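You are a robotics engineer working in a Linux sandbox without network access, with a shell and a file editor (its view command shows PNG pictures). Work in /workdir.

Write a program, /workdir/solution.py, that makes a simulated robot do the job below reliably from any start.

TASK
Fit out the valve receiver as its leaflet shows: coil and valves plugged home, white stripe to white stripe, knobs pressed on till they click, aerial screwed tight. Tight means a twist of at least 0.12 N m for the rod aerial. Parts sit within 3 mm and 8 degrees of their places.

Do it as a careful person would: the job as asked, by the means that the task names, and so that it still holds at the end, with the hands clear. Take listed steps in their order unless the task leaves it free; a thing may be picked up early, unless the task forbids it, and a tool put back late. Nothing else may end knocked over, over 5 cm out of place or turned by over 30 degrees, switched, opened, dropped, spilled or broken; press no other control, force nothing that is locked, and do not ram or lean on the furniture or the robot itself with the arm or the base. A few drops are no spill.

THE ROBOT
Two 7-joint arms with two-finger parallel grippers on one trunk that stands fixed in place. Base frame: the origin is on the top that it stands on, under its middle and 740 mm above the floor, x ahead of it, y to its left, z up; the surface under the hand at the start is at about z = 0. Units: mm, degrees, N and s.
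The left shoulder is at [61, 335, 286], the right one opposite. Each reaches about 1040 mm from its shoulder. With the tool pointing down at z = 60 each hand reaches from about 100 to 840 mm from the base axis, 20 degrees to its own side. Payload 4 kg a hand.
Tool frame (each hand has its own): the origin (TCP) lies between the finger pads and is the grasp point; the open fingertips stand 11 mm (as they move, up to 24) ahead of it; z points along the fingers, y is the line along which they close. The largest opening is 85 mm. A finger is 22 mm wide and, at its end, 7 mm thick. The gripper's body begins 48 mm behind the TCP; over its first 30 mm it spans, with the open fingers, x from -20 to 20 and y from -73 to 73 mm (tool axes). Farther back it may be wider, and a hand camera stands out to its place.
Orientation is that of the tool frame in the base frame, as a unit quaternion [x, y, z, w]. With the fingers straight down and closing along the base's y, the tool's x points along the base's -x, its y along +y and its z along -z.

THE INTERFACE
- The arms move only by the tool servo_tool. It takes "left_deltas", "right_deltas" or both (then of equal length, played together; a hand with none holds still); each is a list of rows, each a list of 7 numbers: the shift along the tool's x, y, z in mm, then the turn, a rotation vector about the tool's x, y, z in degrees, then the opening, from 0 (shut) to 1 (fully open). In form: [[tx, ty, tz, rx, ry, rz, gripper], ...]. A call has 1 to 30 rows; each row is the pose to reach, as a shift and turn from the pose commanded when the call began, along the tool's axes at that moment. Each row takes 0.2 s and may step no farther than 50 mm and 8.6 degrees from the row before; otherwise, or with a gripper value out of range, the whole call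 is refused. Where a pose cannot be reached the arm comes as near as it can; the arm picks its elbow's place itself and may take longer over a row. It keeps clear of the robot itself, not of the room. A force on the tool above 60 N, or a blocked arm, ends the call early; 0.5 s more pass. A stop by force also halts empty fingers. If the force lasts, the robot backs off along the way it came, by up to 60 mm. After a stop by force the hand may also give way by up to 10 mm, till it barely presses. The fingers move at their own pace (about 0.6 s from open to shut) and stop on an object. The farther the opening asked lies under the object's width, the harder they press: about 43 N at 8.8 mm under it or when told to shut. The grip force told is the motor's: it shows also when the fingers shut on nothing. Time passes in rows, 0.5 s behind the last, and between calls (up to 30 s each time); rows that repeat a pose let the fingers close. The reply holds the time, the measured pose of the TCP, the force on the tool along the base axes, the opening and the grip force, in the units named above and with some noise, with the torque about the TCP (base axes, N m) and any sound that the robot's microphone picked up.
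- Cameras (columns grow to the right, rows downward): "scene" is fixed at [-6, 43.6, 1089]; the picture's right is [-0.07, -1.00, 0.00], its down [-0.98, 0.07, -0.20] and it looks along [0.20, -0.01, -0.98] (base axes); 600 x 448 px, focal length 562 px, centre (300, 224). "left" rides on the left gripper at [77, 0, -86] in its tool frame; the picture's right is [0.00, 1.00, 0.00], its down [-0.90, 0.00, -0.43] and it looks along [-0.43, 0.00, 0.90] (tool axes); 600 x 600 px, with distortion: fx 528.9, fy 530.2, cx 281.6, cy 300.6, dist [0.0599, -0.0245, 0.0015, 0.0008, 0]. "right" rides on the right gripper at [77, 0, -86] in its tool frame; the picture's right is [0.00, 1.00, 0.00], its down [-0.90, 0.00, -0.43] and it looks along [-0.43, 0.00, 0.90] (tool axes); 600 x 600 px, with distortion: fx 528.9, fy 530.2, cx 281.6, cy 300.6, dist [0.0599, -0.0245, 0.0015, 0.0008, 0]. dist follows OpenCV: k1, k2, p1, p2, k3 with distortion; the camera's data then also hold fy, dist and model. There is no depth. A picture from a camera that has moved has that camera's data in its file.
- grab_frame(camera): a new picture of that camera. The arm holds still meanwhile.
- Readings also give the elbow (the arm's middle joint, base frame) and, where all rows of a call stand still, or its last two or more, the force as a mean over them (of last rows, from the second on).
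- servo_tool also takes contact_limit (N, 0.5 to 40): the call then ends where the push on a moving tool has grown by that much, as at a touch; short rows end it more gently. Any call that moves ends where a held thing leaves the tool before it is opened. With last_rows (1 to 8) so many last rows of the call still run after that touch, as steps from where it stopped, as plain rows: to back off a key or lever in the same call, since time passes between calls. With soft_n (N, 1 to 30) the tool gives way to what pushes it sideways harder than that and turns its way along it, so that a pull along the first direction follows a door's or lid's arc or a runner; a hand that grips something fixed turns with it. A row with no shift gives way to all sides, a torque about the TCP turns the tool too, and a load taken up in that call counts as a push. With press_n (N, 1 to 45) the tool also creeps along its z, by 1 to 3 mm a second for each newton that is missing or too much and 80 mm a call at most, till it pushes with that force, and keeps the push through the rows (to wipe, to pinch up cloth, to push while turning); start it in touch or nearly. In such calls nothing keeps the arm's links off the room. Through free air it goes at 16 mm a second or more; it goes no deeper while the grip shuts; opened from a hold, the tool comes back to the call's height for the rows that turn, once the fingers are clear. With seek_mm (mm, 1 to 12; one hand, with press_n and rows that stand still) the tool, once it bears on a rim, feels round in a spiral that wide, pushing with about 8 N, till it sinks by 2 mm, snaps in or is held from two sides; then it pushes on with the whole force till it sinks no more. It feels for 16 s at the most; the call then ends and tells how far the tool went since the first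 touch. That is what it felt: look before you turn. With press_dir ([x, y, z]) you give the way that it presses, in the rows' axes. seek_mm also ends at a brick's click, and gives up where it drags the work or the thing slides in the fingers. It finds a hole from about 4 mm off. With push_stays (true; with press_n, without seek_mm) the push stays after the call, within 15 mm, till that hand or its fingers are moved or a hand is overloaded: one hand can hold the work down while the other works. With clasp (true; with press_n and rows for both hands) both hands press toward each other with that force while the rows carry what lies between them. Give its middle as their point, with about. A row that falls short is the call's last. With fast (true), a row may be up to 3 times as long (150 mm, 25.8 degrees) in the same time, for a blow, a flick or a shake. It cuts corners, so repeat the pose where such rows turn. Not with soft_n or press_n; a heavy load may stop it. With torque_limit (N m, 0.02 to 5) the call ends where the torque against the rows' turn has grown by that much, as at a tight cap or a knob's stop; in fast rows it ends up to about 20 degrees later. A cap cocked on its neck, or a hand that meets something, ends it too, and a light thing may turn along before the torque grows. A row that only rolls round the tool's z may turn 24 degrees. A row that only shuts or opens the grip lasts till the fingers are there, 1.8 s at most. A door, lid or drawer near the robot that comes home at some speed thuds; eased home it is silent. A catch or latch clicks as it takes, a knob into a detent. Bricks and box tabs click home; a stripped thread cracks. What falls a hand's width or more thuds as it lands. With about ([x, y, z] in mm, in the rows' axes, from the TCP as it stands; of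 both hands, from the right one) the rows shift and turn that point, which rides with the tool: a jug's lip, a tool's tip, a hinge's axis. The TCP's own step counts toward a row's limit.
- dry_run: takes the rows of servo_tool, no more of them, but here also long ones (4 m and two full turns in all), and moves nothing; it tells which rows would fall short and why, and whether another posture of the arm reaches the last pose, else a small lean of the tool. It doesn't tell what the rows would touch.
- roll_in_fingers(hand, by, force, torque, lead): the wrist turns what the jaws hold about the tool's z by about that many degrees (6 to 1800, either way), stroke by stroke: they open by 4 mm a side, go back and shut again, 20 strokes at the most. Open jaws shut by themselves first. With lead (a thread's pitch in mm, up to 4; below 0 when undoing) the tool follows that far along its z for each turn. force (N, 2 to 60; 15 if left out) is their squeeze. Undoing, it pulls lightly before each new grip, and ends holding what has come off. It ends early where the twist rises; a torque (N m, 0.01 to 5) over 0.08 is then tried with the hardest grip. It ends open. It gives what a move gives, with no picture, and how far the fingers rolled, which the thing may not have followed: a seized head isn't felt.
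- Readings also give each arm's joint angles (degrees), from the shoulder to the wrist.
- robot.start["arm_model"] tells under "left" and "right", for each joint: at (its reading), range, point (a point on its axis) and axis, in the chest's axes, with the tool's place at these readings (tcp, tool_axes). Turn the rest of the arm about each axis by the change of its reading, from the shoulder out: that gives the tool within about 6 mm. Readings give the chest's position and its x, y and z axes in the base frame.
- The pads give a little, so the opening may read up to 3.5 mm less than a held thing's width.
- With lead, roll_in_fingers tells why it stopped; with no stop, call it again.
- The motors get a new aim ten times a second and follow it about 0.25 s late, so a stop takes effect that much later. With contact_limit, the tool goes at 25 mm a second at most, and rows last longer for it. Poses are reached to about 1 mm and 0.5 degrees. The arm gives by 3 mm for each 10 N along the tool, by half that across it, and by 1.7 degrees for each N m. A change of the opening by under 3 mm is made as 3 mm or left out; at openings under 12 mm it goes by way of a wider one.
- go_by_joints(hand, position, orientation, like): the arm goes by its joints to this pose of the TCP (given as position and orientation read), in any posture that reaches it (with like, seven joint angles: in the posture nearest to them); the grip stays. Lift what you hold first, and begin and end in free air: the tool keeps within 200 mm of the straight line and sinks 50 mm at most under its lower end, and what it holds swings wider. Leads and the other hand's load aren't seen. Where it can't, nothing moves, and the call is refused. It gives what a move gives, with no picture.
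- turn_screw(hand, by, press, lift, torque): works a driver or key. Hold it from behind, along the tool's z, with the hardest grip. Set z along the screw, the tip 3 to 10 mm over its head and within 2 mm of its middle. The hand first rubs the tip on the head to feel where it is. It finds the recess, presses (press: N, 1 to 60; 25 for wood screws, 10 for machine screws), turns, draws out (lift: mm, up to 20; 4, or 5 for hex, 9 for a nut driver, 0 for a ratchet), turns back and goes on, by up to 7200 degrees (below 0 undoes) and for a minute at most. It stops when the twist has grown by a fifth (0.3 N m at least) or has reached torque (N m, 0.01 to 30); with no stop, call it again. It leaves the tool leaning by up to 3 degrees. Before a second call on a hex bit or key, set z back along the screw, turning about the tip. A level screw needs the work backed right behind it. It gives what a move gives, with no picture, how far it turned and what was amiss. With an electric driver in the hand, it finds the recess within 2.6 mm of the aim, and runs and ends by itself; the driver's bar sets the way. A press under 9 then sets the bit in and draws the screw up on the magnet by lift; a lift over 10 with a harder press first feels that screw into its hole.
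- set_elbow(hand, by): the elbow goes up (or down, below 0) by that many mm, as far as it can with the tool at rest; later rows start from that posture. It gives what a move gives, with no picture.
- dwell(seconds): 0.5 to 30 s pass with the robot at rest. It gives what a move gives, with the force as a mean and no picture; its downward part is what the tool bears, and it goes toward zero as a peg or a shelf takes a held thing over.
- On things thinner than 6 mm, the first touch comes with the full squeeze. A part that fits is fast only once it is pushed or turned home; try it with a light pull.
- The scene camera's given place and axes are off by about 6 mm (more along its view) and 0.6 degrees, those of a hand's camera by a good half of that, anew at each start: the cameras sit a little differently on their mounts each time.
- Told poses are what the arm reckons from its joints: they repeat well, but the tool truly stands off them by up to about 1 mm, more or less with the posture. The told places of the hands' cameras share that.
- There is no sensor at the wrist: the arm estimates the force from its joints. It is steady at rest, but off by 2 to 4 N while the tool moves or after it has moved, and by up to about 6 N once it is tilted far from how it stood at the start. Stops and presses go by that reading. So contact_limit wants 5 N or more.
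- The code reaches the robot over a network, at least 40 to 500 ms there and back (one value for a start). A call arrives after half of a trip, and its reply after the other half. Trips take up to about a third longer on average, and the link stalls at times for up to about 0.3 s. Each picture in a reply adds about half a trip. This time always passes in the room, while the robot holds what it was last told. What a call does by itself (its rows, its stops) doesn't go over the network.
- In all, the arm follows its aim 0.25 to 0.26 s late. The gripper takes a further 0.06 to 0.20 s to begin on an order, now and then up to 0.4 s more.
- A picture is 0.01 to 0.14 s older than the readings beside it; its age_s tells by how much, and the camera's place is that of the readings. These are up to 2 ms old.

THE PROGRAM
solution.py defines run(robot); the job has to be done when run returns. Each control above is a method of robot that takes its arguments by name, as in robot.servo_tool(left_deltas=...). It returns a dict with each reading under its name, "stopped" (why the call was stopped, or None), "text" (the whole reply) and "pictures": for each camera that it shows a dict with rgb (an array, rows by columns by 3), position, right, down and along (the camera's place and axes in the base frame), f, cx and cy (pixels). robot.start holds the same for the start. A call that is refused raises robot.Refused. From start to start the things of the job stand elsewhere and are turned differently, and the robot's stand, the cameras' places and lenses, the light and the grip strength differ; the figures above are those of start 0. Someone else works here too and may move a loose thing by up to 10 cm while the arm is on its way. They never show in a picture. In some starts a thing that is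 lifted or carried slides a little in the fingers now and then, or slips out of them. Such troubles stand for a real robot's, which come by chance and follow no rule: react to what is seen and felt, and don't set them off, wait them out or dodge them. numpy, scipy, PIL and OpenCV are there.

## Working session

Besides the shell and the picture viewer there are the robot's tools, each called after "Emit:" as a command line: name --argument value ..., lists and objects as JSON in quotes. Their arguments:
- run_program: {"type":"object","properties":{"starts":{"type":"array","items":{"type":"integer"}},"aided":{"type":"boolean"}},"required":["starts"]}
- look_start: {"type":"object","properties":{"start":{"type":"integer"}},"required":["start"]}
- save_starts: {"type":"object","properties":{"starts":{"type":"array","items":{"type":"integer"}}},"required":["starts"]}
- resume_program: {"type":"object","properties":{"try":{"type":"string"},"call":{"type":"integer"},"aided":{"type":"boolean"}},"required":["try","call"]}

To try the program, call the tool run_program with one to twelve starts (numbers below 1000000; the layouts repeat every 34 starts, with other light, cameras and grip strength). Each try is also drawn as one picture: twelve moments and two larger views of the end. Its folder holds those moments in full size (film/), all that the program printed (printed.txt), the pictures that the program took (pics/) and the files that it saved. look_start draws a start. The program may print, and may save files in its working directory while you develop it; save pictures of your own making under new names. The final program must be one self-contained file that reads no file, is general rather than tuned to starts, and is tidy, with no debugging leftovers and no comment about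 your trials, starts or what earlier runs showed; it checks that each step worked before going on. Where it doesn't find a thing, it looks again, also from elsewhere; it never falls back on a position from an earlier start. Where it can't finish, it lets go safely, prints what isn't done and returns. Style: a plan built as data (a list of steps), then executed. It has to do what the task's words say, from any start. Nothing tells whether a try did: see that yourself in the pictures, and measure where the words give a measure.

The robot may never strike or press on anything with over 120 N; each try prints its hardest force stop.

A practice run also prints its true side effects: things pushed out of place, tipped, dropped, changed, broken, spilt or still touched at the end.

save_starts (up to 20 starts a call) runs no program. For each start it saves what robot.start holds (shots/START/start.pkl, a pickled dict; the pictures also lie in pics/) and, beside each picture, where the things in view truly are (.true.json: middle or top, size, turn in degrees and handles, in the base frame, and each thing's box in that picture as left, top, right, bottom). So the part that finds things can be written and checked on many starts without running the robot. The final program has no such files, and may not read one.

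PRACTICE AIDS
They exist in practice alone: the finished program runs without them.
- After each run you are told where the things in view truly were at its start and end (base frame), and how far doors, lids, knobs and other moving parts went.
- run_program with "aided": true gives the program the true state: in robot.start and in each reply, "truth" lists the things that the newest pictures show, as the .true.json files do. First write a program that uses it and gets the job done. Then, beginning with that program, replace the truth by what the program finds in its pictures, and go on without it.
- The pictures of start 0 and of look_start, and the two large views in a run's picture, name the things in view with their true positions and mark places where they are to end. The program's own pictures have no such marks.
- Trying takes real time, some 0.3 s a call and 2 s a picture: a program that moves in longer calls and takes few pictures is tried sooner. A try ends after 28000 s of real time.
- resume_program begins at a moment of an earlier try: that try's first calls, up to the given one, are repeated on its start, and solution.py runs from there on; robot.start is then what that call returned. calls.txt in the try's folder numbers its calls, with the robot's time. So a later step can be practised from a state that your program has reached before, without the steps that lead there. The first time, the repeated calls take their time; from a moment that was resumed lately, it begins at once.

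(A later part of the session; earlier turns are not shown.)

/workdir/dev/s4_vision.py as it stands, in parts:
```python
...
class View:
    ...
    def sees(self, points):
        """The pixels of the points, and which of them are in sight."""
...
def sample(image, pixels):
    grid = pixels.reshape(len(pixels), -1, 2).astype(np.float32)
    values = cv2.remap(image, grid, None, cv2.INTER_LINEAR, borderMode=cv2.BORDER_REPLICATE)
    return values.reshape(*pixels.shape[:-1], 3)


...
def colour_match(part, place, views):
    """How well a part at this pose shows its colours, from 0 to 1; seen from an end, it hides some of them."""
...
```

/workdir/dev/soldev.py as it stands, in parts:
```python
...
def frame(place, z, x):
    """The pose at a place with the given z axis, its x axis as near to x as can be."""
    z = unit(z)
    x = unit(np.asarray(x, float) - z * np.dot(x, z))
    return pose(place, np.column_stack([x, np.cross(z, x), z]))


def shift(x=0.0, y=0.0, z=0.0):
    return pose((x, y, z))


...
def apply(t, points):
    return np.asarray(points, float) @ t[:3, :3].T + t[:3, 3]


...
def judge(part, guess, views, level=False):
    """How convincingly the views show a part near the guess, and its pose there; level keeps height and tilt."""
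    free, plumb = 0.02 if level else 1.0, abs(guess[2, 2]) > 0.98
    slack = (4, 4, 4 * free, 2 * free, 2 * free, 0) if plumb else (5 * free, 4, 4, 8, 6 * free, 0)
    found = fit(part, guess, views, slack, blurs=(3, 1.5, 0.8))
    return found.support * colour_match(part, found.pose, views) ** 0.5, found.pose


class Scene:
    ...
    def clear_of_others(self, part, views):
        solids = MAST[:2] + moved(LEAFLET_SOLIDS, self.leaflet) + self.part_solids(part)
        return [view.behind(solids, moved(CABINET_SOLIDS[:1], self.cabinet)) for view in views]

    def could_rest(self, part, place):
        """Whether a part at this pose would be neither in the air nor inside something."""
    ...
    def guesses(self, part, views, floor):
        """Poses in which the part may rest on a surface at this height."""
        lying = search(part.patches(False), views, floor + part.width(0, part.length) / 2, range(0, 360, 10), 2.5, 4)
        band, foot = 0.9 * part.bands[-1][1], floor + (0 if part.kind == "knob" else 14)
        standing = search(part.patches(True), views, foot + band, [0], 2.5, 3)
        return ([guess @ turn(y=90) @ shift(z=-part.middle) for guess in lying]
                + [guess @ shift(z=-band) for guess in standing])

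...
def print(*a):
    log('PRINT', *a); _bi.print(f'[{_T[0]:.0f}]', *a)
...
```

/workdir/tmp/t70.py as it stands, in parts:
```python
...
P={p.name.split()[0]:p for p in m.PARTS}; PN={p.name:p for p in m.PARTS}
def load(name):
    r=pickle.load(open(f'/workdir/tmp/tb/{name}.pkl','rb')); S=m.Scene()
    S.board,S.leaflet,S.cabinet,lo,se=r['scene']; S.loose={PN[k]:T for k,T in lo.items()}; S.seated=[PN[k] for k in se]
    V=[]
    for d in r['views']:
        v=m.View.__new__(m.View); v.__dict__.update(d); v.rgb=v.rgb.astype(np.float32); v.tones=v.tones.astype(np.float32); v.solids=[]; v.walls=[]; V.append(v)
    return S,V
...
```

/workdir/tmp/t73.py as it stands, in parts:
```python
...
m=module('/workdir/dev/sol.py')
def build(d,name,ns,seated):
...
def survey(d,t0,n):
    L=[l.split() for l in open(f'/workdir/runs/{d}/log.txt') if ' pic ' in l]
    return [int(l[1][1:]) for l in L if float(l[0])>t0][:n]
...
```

Emit:
run_program --starts '[102,108,110]' --aided true

```text
start 102: the program ran to its end; ended at 921 s after 401 calls; force stops 0; side effects: none; picture: runs/042_start102/film.png
truly, at the start (base frame, mm): receiver cabinet middle [239.0, -116.0, 46.0], turned 170.0 degrees; green coil middle [420.0, -230.0, 25.0], turned 116.0 degrees; red valve middle [202.0, 335.0, 24.0], turned -22.0 degrees; gold valve middle [321.0, -365.0, 24.0], turned -178.0 degrees; silver valve middle [374.0, 271.0, 26.0], turned -101.0 degrees; clear valve middle [295.0, 285.0, 28.0], turned 54.0 degrees; small cream knob middle [454.0, 221.0, 19.0], turned 24.0 degrees; large orange knob middle [413.0, -357.0, 19.0], turned 14.0 degrees; rod aerial middle [231.0, -281.0, 88.0], turned 90.0 degrees; valve receiver leaflet middle [591.0, -51.0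, 133.0], turned -89.0 degrees; beige work board middle [311.0, -36.0, 17.0], turned -90.0 degrees
truly, at the end (base frame, mm): receiver cabinet middle [239.0, -116.0, 46.0], turned 170.0 degrees; green coil middle [354.0, -172.0, 119.0], turned 170.0 degrees; red valve middle [203.0, 335.0, 24.0], turned -22.0 degrees; gold valve middle [322.0, -365.0, 24.0], turned -175.0 degrees; silver valve middle [171.0, -139.0, 126.0], turned 170.0 degrees; clear valve middle [109.0, -128.0, 129.0], turned 170.0 degrees; small cream knob middle [454.0, 221.0, 19.0], turned 24.0 degrees; large orange knob middle [413.0, -357.0, 19.0], turned 14.0 degrees; rod aerial middle [231.0, -281.0, 88.0], turned 90.0 degrees; folded yellow t-shirt middle [67.0, -655.0, 31.0], turned -89.0 degrees; folded yellow t-shirt middle [70.0, -651.0, 10.0], turned -91.0 degrees
[167] x: leaned green coil [268.1 -15.4  52.7] [  8.6  46.5 -88.1]
[171] Trouble: the right arm finds no free way.
[174] Trouble: the right arm finds no free way.
[177] Trouble: the right arm finds no free way.
[180] Trouble: the right arm finds no free way.
[183] Trouble: the right arm finds no free way.
[188] Trouble: the right arm finds no free way.
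[191] Trouble: the right arm finds no free way.
[194] Trouble: the right arm finds no free way.
[197] Trouble: the right arm finds no free way.
[202] Trouble: the right arm finds no free way.
[500] x: no leaning place
[623] x: leaned clear valve [385.9 -37.7  56.4] [  9.4  49.4 -86.5]
[761] Trouble: the clear valve has shifted in the left hand.
[804] Trouble: the clear valve has shifted in the left hand.
[848] Trouble: the clear valve has shifted in the left hand.
[921] The receiver is fitted out.
cpu 180 t 921

start 108: the program ran to its end; ended at 1437 s after 458 calls; force stops 0; side effects: none; picture: runs/042_start108/film.png
truly, at the start (base frame, mm): receiver cabinet middle [283.0, -45.0, 49.0], turned -87.0 degrees; green coil middle [495.0, -163.0, 25.0], turned -62.0 degrees; red valve middle [197.0, 156.0, 24.0], turned -115.0 degrees; gold valve middle [500.0, -347.0, 24.0], turned -37.0 degrees; silver valve middle [395.0, 64.0, 26.0], turned 21.0 degrees; clear valve middle [519.0, 187.0, 28.0], turned 18.0 degrees; small cream knob middle [482.0, 237.0, 19.0], turned 2.0 degrees; large orange knob middle [298.0, -443.0, 19.0], turned -98.0 degrees; rod aerial middle [281.0, -331.0, 88.0], turned 90.0 degrees; beige work board middle [361.0, -86.0, 17.0], turned -90.0 degrees; valve receiver leaflet middle [644.0, -105.0, 133.0], turned -91.0 degrees
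truly, at the end (base frame, mm): receiver cabinet middle [282.0, -45.0, 49.0], turned -87.0 degrees; green coil middle [496.0, -165.0, 25.0], turned -63.0 degrees; red valve middle [197.0, 156.0, 24.0], turned -115.0 degrees; gold valve middle [316.0, -43.0, 124.0], turned -87.0 degrees; silver valve middle [319.0, -105.0, 129.0], turned -87.0 degrees; clear valve middle [519.0, 187.0, 28.0], turned 18.0 degrees; small cream knob middle [482.0, 237.0, 19.0], turned 2.0 degrees; large orange knob middle [298.0, -443.0, 19.0], turned -98.0 degrees; rod aerial middle [249.0, -171.0, 142.0], turned -42.0 degrees; folded yellow t-shirt middle [117.0, -705.0, 31.0], turned -89.0 degrees; folded yellow t-shirt middle [120.0, -701.0, 10.0], turned -91.0 degrees
[159] x: leaned silver valve [380.7  31.7  55.7] [ 33.9   2.  -94.1]
[269] Trouble: there is no room to take hold of the silver valve.
[440] Trouble: the silver valve is not where it was.
[697] Trouble: the silver valve has shifted in the right hand.
[746] Trouble: the silver valve has shifted in the right hand.
[830] Trouble: the silver valve has shifted in the right hand.
[929] x: no leaning place
[1437] The receiver is fitted out.
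cpu 319 t 1437

start 110: the program ran to its end; ended at 2202 s after 597 calls; force stops 0; side effects: none; picture: runs/042_start110/film.png
truly, at the start (base frame, mm): receiver cabinet middle [306.0, 18.0, 46.0], turned -168.0 degrees; green coil middle [555.0, -350.0, 22.0], turned -96.0 degrees; red valve middle [243.0, 238.0, 24.0], turned -126.0 degrees; gold valve middle [486.0, -277.0, 24.0], turned 25.0 degrees; silver valve middle [482.0, -146.0, 26.0], turned -63.0 degrees; clear valve middle [495.0, 156.0, 28.0], turned 20.0 degrees; small cream knob middle [318.0, 292.0, 19.0], turned -36.0 degrees; large orange knob middle [324.0, -439.0, 19.0], turned -96.0 degrees; rod aerial middle [281.0, -331.0, 88.0], turned 90.0 degrees; valve receiver leaflet middle [643.0, -86.0, 133.0], turned -91.0 degrees; beige work board middle [361.0, -86.0, 17.0], turned -90.0 degrees
truly, at the end (base frame, mm): receiver cabinet middle [306.0, 18.0, 46.0], turned -168.0 degrees; green coil middle [555.0, -350.0, 22.0], turned -96.0 degrees; red valve middle [373.0, -2.0, 123.0], turned -168.0 degrees; gold valve middle [487.0, -276.0, 24.0], turned 25.0 degrees; silver valve middle [188.0, 7.0, 86.0], turned 95.0 degrees; clear valve middle [495.0, 156.0, 28.0], turned 20.0 degrees; small cream knob middle [318.0, 292.0, 19.0], turned -36.0 degrees; large orange knob middle [324.0, -439.0, 19.0], turned -96.0 degrees; rod aerial middle [281.0, -331.0, 88.0], turned 90.0 degrees; folded yellow t-shirt middle [117.0, -705.0, 31.0], turned -89.0 degrees; folded yellow t-shirt middle [120.0, -701.0, 10.0], turned -91.0 degrees
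[207] Trouble: the red valve slipped out of the left hand.
[556] Trouble: the silver valve is not where it was.
[710] Trouble: the silver valve is not where it was.
[863] Trouble: the silver valve is not where it was.
[975] Trouble: there is no room to take hold of the silver valve.
[1157] Trouble: the silver valve is not where it was.
[1317] Trouble: the silver valve is not where it was.
[1426] Trouble: there is no room to take hold of the silver valve.
[1605] Trouble: the silver valve is not where it was.
[1716] Trouble: there is no room to take hold of the silver valve.
[1885] Trouble: the silver valve is not where it was.
[2035] Trouble: the silver valve is not where it was.
[2193] Trouble: the silver valve is not where it was.
[2202] Not done: x; x; x; x.
cpu 1037 t 2202
```

```bash
cd /workdir && grep -E "silver|TROUBLE" runs/042_start110/log.txt | awk '$1>380' | cut -c1-190 | head -90
```

```text
 381.8     confirm silver valve True 0.50 [ 523.8 -139.6   26.1] [-99 -15   1]
 381.8     confirm silver valve True 0.50 [ 523.8 -139.6   26.2] [-99 -15   1]
 381.8     choose_grasp silver valve right cost 14  w 29/49 at [ 513.2 -141.2   39.7] lean 1 on part [-13.4   0.   11. ]
 404.3 > push_home silver valve
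 404.3   > pick_up silver valve
 404.3     > find_again silver valve
 433.6       find silver valve False -
 433.6       find silver valve False -
 467.0       find silver valve False -
 467.0       find silver valve False -
 509.6       find silver valve False -
 509.6       find silver valve False -
 509.6       find silver valve True 0.22 [153.2  39.5  85. ] [99 16 -2]
 509.6     > close_in silver valve
 509.6       choose_grasp silver valve left cost 8  w 29/49 at [164.4  41.3  98.1] lean 1 on part [-13.4  -0.   11. ]
 555.5       confirm silver valve False 0.19 [153.2  39.5  85. ] [99 16 -2]
 555.5       confirm silver valve False 0.19 [153.2  39.5  85. ] [99 16 -2]
 555.5       find silver valve False 0.19 [153.2  39.5  85. ] [99 16 -2]
 555.5       TROUBLE the silver valve is not where it was
 555.5 PRINT Trouble: the silver valve is not where it was.
 555.5 > push_home silver valve
 555.5   > pick_up silver valve
 555.5     > find_again silver valve
 585.9       find silver valve False -
 585.9       find silver valve False -
 621.7       find silver valve False -
 621.7       find silver valve False -
 666.4       find silver valve False -
 666.4       find silver valve False -
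 666.4       find silver valve True 0.18 [394.4 519.5  28.1] [-100   -7   -1]
 666.4     > close_in silver valve
 666.4       choose_grasp silver valve left cost 29 (array([  1.9, -27.9,  -0. ]), True) w 0/0 at [342.8 508.   66.3] lean 28 on part [-38.9   8.1  51.7]
 709.9       confirm silver valve False 0.11 [394.4 519.5  28.1] [-100   -7   -1]
 709.9       find silver valve False 0.11 [394.4 519.5  28.1] [-100   -7   -1]
 709.9       confirm silver valve False 0.11 [394.4 519.5  28.1] [-100   -7   -1]
 709.9       find silver valve False 0.11 [394.4 519.5  28.1] [-100   -7   -1]
 709.9       TROUBLE the silver valve is not where it was
 709.9 PRINT Trouble: the silver valve is not where it was.
 715.4 > push_home silver valve
 715.4   > pick_up silver valve
 715.4     > find_again silver valve
 741.2       find silver valve False -
 741.2       find silver valve False -
 776.1       find silver valve False -
 776.1       find silver valve False -
 818.4       find silver valve False -
 818.4       find silver valve False -
 818.4       find silver valve True 0.19 [721.6 517.7  15.7] [-99  -2  12]
 818.4     > close_in silver valve
 818.4       choose_grasp silver valve left cost 41 (array([  0.4, -28. ,  -0. ]), True) w 0/0 at [662.4 508.7  62.2] lean 28 on part [-38.7   8.   64.6]
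 862.7       confirm silver valve False 0.11 [721.6 517.7  15.7] [-99  -2  12]
 862.7       find silver valve False 0.11 [721.6 517.7  15.7] [-99  -2  12]
 862.7       confirm silver valve False 0.11 [721.6 517.7  15.7] [-99  -2  12]
 862.7       find silver valve False 0.11 [721.6 517.7  15.7] [-99  -2  12]
 862.7       TROUBLE the silver valve is not where it was
 862.7 PRINT Trouble: the silver valve is not where it was.
 868.1 > push_home silver valve
 868.1   > pick_up silver valve
 868.1     > find_again silver valve
 894.9       find silver valve False -
 894.9       find silver valve False -
 930.5       find silver valve False -
 930.5       find silver valve False -
 975.1       find silver valve False -
 975.1       find silver valve False -
 975.1       find silver valve True 0.18 [350.3 121.3  24.7] [-99  -8   8]
 975.1     > close_in silver valve
 975.1       TROUBLE there is no room to take hold of the silver valve
 975.1 PRINT Trouble: there is no room to take hold of the silver valve.
1010.5 > push_home silver valve
1010.5   > pick_up silver valve
1010.5     > find_again silver valve
1032.1       find silver valve False -
1032.1       find silver valve False -
1067.9       find silver valve False -
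1067.9       find silver valve False -
1113.2       find silver valve False -
1113.2       find silver valve False -
1113.2       find silver valve True 0.16 [673.4 488.4  90.1] [-100    6   -2]
1113.2     > close_in silver valve
1113.2       choose_grasp silver valve left cost 35 (array([ -1.6, -28. ,  -0. ]), True) w 0/0 at [630.7 482.8 128.2] lean 28 on part [-38.8   8.1  41.7]
1157.2       confirm silver valve False 0.05 [673.4 488.4  90.1] [-100    6   -2]
1157.2       find silver valve False 0.05 [673.4 488.4  90.1] [-100    6   -2]
1157.2       confirm silver valve False 0.05 [673.4 488.4  90.1] [-100    6   -2]
1157.2       find silver valve False 0.05 [673.4 488.4  90.1] [-100    6   -2]
1157.2       TROUBLE the silver valve is not where it was
1157.2 PRINT Trouble: the silver valve is not where it was.
1162.8 > push_home silver valve
1162.8   > pick_up silver valve
1162.8     > find_again silver valve
```

```bash
cd /workdir && tmp/L 042 102 150 235 200 | grep -v "^ *[0-9.]* > \(push_home\|pick_up\)" | cut -c1-170 | head -70; grep " pic " runs/042_start110/log.txt | awk '$1>400 && $1<600' | awk '{printf "%s %s %s; ", $1,$2,$4}'; cat tmp/pics.py
```

```text
 152.3 #44 go_by r [397.9 -138.3 196.8] J [45 38 11 82 7 89 16] F [1.7 -1.4 -1.7] w 31.3 37.9 tz -0.09 
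 162.3 #45 go_by r [267.3 4.7 252.] J [97 61 51 64 5 114 -135] F [2.7 -0.6 -0.9] w 31.3 37.3 tz -0.41 
 164.3 #46 servo r [266.6 4.6 74.2] J [96 76 46 65 -6 101 -144] F [1.1 0.2 -0.1] w 31.3 37.2 tz -0.12 
 167.4 #47 servo r [267.1 4.3 44.5] J [95 79 45 64 -7 100 -145] F [0.4 0. -0.3] w 31.3 37.4 tz 0.03 {'cl': 6.0}
 167.4 PRINT x: leaned green coil [268.1 -15.4 52.7] [8.6 46.5 -88.1]
 168.4 #48 servo r [267.1 4.4 44.6] J [95 79 45 64 -7 100 -145] F [0.4 0. 0.] w 51.5 0.0 tz 0.02 
 169.5 #49 servo r [255.6 56.5 71.6] J [93 81 45 49 -7 112 -146] F [1.3 0.8 -0.8] w 51.5 0.1 tz -0.19 
 170.9 #50 servo r [255.6 57.6 166.4] J [94 72 47 50 -2 117 -141] F [0.6 0.4 -0.1] w 51.5 0.1 tz -0.11 
 170.9 > find_again green coil
 170.9 TROUBLE the right arm finds no free way
 170.9 PRINT Trouble: the right arm finds no free way.
 170.9 > recover 
 174.3 #51 servo r [255.7 58.4 172.3] J [94 72 47 50 -2 118 -141] F [1.7 -0.6 -2.1] w 51.5 0.0 tz -0.35 
 174.3 > find_again green coil
 174.3 TROUBLE the right arm finds no free way
 174.3 PRINT Trouble: the right arm finds no free way.
 174.3 > recover 
 177.2 #52 servo r [255.7 59. 179.2] J [94 71 47 50 -1 118 -141] F [-0.5 -0.4 -3.7] w 51.5 0.1 tz -0.06 
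 177.2 > find_again green coil
 177.2 TROUBLE the right arm finds no free way
 177.2 PRINT Trouble: the right arm finds no free way.
 177.2 > recover 
 180.2 #53 servo r [255. 59.4 185.3] J [94 70 47 51 -1 117 -140] F [2.6 -0.5 -2.4] w 51.5 0.0 tz -0.52 
 180.2 > find_again green coil
 180.2 TROUBLE the right arm finds no free way
 180.2 PRINT Trouble: the right arm finds no free way.
 180.2 > recover 
 183.1 #54 servo r [255.2 59.3 190.8] J [95 69 47 51 -1 117 -140] F [0.7 -0.9 -2.8] w 51.5 0.1 tz -0.25 
 183.1 TROUBLE the right arm finds no free way
 183.1 > find_again green coil
 183.1 TROUBLE the right arm finds no free way
 183.1 PRINT Trouble: the right arm finds no free way.
 183.1 > recover 
 188.3 #55 servo r [254.7 60.3 197.3] J [96 69 51 52 -2 117 -138] F [-0.1 0.4 -2.4] w 51.5 0.0 tz -0.25 
 188.3 > find_again green coil
 188.3 TROUBLE the right arm finds no free way
 188.3 PRINT Trouble: the right arm finds no free way.
 188.3 > recover 
 191.2 #56 servo r [254.5 60.4 201.7] J [96 69 51 51 -2 118 -138] F [0.2 -1.5 -1.9] w 51.5 0.1 tz -0.21 
 191.2 > find_again green coil
 191.2 TROUBLE the right arm finds no free way
 191.2 PRINT Trouble: the right arm finds no free way.
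 191.2 > recover 
 194.1 #57 servo r [254.9 61. 206.3] J [96 68 51 51 -2 118 -138] F [2.1 -1.5 -3.3] w 51.5 0.1 tz -0.29 
 194.1 > find_again green coil
 194.1 TROUBLE the right arm finds no free way
 194.1 PRINT Trouble: the right arm finds no free way.
 194.1 > recover 
 196.9 #58 servo r [254.9 61.9 212.1] J [96 68 51 52 -1 117 -138] F [0.7 -0.4 -1.7] w 51.5 0.1 tz -0.22 
 196.9 TROUBLE the right arm finds no free way
 196.9 > find_again green coil
 196.9 TROUBLE the right arm finds no free way
 196.9 PRINT Trouble: the right arm finds no free way.
 196.9 > recover 
 201.9 #59 servo r [254.7 61.8 216.7] J [97 67 51 52 -1 118 -138] F [1.6 -0.5 -2.6] w 51.5 0.0 tz -0.45 
 201.9 > find_again green coil
 201.9 TROUBLE the right arm finds no free way
 201.9 PRINT Trouble: the right arm finds no free way.
 201.9 > recover 
 204.7 #60 servo r [254.6 62.7 221.7] J [97 67 53 52 -2 117 -136] F [1.3 -2.2 -0.7] w 51.5 0.0 tz -0.24 
 204.7 > find_again green coil
 212.8 #61 go_by r [329.9 50.2 419.5] J [55 22 1 58 0 100 0] F [-0.2 -0.5 -2.6] w 51.5 0.0 tz -0.09 
 217.2 #62 go_by r [298.8 -455.8 329.8] J [-24 -5 4 107 0 78 0] F [2.1 1. -1.4] w 51.5 0.1 tz 0.09 
 218.8 #63 go_by l [307.3 309.9 389.6] J [9 -28 0 116 4 67 -9] F [-1.2 0.5 0.5] w 85.2 0.1 tz -0.16 
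 218.8 #64 pic left
 222.3 #65 go_by r [307.2 -450.2 389.4] J [-47 -21 0 113 -20 71 51] F [0.3 -0.1 -2.2] w 51.5 0.0 tz -0.14 
 223.4 #66 servo r [307.2 -450.1 389.4] J [-47 -21 0 113 -20 71 51] F [0.2 0. -2.4] w 85.2 0.1 tz -0.14 
 223.4 #67 pic right
 229.5 #68 go_by r [307.7 -200.1 389.2] J [46 -20 -1 112 19 71 -51] F [-0.3 -0.9 -1.8] w 85.2 0.1 tz 0.03 
 229.5 #69 pic right
413.0 #174 left; 418.2 #177 right; 424.7 #179 right; 433.6 #182 left; 453.1 #184 left; 455.8 #186 right; 459.9 #188 right; 467.0 #191 left; 489.1 #193 left; 493.3 #195 right; 500.5 #197 right; 509.6 #200 left; 553.7 #208 left; 555.5 #210 left; 566.5 #213 left; 570.4 #215 right; 576.9 #217 right; 585.9 #220 left; import sys; sys.path.insert(0,'/workdir/dev')
from rp import *
d=sys.argv[1]; ns=[int(x) for x in sys.argv[2].split(',')]; R=Replay(d); k=0; ims=[]
for i,(n,a,r) in enumerate(R.calls):
    if isinstance(r,str): continue
    for c in r['pictures']:
        if i+1 in ns:
            im=cv2.imread(R.files[k]); cv2.putText(im,f'#{i+1} {c}',(5,20),0,0.7,(0,255,255),2); ims.append(cv2.resize(im,(500,500),interpolation=cv2.INTER_AREA))
        k+=1
mont(ims,min(3,len(ims)),'/workdir/tmp/a.png')
```

```bash
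cd /workdir && python tmp/pics.py runs/042_start110 179,182,191,200,208,210
```

```text
(no output)
```

View /workdir/tmp/a.png

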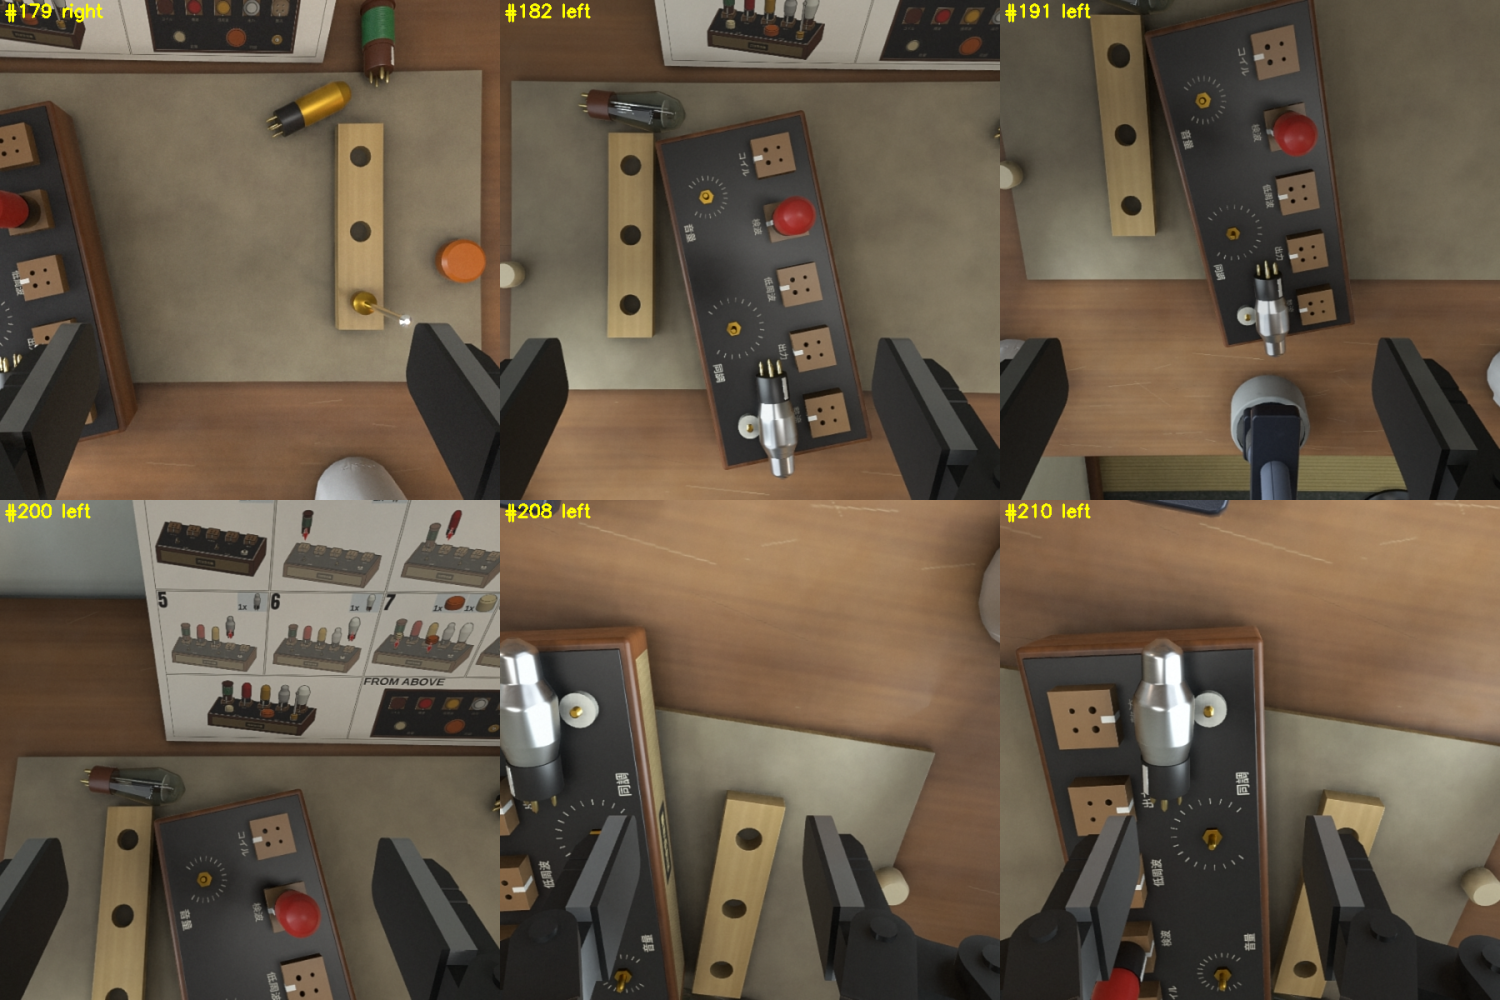

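```bash
cd /workdir/tmp && cat > t78.py <<'EOF'
import t73,sys
t73.build('042_start110','s110',t73.survey('042_start110',405,12),['red'])
t73.build('042_start108','s108b',t73.survey('042_start108',162,12),[])
EOF
python t78.py; grep -hE "x: |find_again|x_top|x_drop" ../runs/039_start*/log.txt ../runs/040_start11*/log.txt 2>/dev/null | head -0; for d in ../runs/039_start11[02] ../runs/042_start110; do echo $d; grep -E "> find_again|find .* True" $d/log.txt | awk '$1>100' | head -12 | cut -c1-120; done
cat > t79.py <<'EOF'
from t70 import *
S,V=load('s110'); p=P['silver']; S.loose.pop(p,None); S.loose.pop(P['red'],None)
for G in (V[:4],V):
    W=S.clear_of_others(p,G); T=m.frame((185,7,90),(-1,-0.08,0),m.UP)@m.shift(z=-p.middle)
    for _ in range(4): s,T=m.judge(p,T,W)
    print('true',s,m.colour_match(p,T,W),m.apply(T,p.middle*m.UP),T[:3,2],S.could_rest(p,T))
    for v in W:
        px,ok=v.sees(m.apply(T,[(0,0,12),(0,5,12),(0,0,40),(0,6,50),(0,-6,60)]))
        if ok.all(): print(m.sample(v.tones,px).T)
    for g in S.guesses(p,W,m.CABINET_TOP+m.PANEL):
        s,T=m.judge(p,m.judge(p,g,W)[1],W); print(m.apply(g,p.middle*m.UP),g[:3,2],round(s,2))
EOF
python t79.py; grep -E "silver|TROUBLE" ../runs/042_start108/log.txt | awk '$1>160 && $1<700' | cut -c1-170 | head -50
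```

```text
../runs/039_start110
 152.0     > find_again red valve
 175.9       find red valve True 0.49 [286.3  -1.5  92.3] [-84  54  -7]
 346.4     > find_again silver valve
 412.6       find silver valve True 0.36 [230.3   1.6  86.9] [-99 -15   0]
 596.7     > find_again orange knob
 626.9       find orange knob True 0.35 [399.5  57.5  73.1] [ -3  -5 100]
../runs/039_start112
 146.6     > find_again clear valve
 179.9       find clear valve True 0.47 [361.  -95.8  87.1] [ -5 -99  10]
 436.8     > find_again green coil
 470.1       find green coil True 0.43 [ 301.6 -146.4   96.7] [61 79 -9]
 673.5     > find_again cream knob
 706.1       find cream knob True 0.39 [471.6 511.4  22.1] [ 84 -54   0]
 706.1     > find_again cream knob
 743.5       find cream knob True 0.48 [310.5 -87.2  92.7] [   1    0 -100]
../runs/042_start110
 147.1     > find_again red valve
 171.0       find red valve True 0.49 [281.2   3.4  87.9] [-89  45   0]
 207.4     > find_again red valve
 230.9       find red valve True 0.51 [292.8 -27.7 103.5] [-47  86 -22]
 404.3     > find_again silver valve
 509.6       find silver valve True 0.22 [153.2  39.5  85. ] [99 16 -2]
 555.5     > find_again silver valve
 666.4       find silver valve True 0.18 [394.4 519.5  28.1] [-100   -7   -1]
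 715.4     > find_again silver valve
 818.4       find silver valve True 0.19 [721.6 517.7  15.7] [-99  -2  12]
 868.1     > find_again silver valve
 975.1       find silver valve True 0.18 [350.3 121.3  24.7] [-99  -8   8]
true 0.326460451081448 0.38216789839903187 [179.18   4.23  74.78] [-0.99 -0.12 -0.01] False
[[ 0.02 -0.02  0.02 -0.02  0.03]
 [ 0.03 -0.02  0.05 -0.02  0.04]
 [ 0.18  0.21  1.19  0.69  0.39]]
[197.5   45.    92.47] [0.98 0.17 0.  ] 0.25
[237.5   55.    92.47] [0.94 0.34 0.  ] 0.2
[232.5  247.5   92.47] [-0. -1.  0.] 0.14
[480.   490.    92.47] [-1.  0.  0.] 0.11
[437.5 460.  135.5] [0. 0. 1.] 0.08
[ 165.  -275.   135.5] [0. 0. 1.] 0.05
[167.5 325.  135.5] [0. 0. 1.] 0.04
true 0.3076077612202869 0.385026495756004 [181.92   7.19  84.34] [-0.99 -0.12  0.01] True
[[ 0.02 -0.03  0.   -0.03  0.03]
 [ 0.   -0.02  0.01 -0.02  0.03]
 [ 0.03  0.52  0.85  0.81  0.58]]
[[ 0.02  0.01  0.01  0.03  0.  ]
 [ 0.02  0.    0.02  0.02  0.02]
 [-0.07  0.24  0.86  0.78  0.86]]
[[ 0.03 -0.03  0.   -0.02  0.05]
 [ 0.02 -0.02  0.01 -0.02  0.05]
 [ 0.12  0.44  0.95  0.88  0.41]]
[630.   490.    92.47] [-1.  0.  0.] 0.15
[200.    40.    92.47] [1. 0. 0.] 0.22
[612.5  490.    92.47] [-1.  0.  0.] 0.14
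[487.5  490.    92.47] [1. 0. 0.] 0.11
[ 137.5 -372.5  135.5] [0. 0. 1.] 0.12
[452.5 462.5 135.5] [0. 0. 1.] 0.05
[262.5 485.  135.5] [0. 0. 1.] 0.1
 163.0 > push_home silver valve
 163.0   > pick_up silver valve
 163.0     > find_again silver valve
 190.7       find silver valve False -
 190.7       find silver valve False -
 225.3       find silver valve False -
 225.3       find silver valve False -
 268.9       find silver valve False -
 268.9       find silver valve False -
 268.9       find silver valve True 0.20 [723.9  98.4  28.7] [-99   1 -15]
 268.9     > close_in silver valve
 268.9       TROUBLE there is no room to take hold of the silver valve
 268.9 PRINT Trouble: there is no room to take hold of the silver valve.
 268.9 > push_home silver valve
 268.9   > pick_up silver valve
 268.9     > find_again silver valve
 321.7       find silver valve False -
 321.7       find silver valve False -
 356.4       find silver valve False -
 356.4       find silver valve False -
 396.9       find silver valve False -
 396.9       find silver valve False -
 396.9       find silver valve True 0.18 [676.2 489.7  89.3] [-100    5    0]
 396.9     > close_in silver valve
 396.9       choose_grasp silver valve left cost 35 (array([ -1.5, -28. ,  -0. ]), True) w 0/0 at [633.8 483.9 128.1] lean 28 on part [-38.8   8.1  42. ]
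 440.0       confirm silver valve False 0.05 [676.2 489.7  89.3] [-100    5    0]
 440.0       find silver valve False 0.05 [676.2 489.7  89.3] [-100    5    0]
 440.0       confirm silver valve False 0.05 [676.2 489.7  89.3] [-100    5    0]
 440.0       find silver valve False 0.05 [676.2 489.7  89.3] [-100    5    0]
 440.0       TROUBLE the silver valve is not where it was
 440.0 PRINT Trouble: the silver valve is not where it was.
 444.7 > push_home silver valve
 444.7   > pick_up silver valve
 444.7     > find_again silver valve
 470.0       find silver valve False -
 470.0       find silver valve False -
 503.7       find silver valve False -
 503.7       find silver valve False -
 547.2       find silver valve False -
 547.2       find silver valve False -
 547.2       find silver valve True 0.18 [367.8  32.   20.5] [32 -1 95]
 547.2     > close_in silver valve
 547.2       choose_grasp silver valve left cost 11  w 36/56 at [385.1  31.4  71.5] lean 19 on part [-0.  -0.  53.8]
 593.7       confirm silver valve False 0.17 [367.8  32.   20.5] [32 -1 95]
 593.7       confirm silver valve False 0.17 [367.8  32.   20.5] [32 -1 95]
 593.7       find silver valve True 0.42 [358.8  28.7  96. ] [ 43   4 -90]
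 593.7       choose_grasp silver valve left cost 23  w 29/49 at [374.1  30.3  98.6] lean 40 on part [15.   0.9  4.3]
 607.6       confirm silver valve True 0.43 [358.9  28.8  95.9] [ 43   4 -90]
 607.6       confirm silver valve True 0.43 [358.9  28.8  95.9] [ 43   4 -90]
 607.6       choose_grasp silver valve left cost 16  w 29/49 at [374.2  30.3  98.4] lean 41 on part [14.9  1.1  4.3]
```

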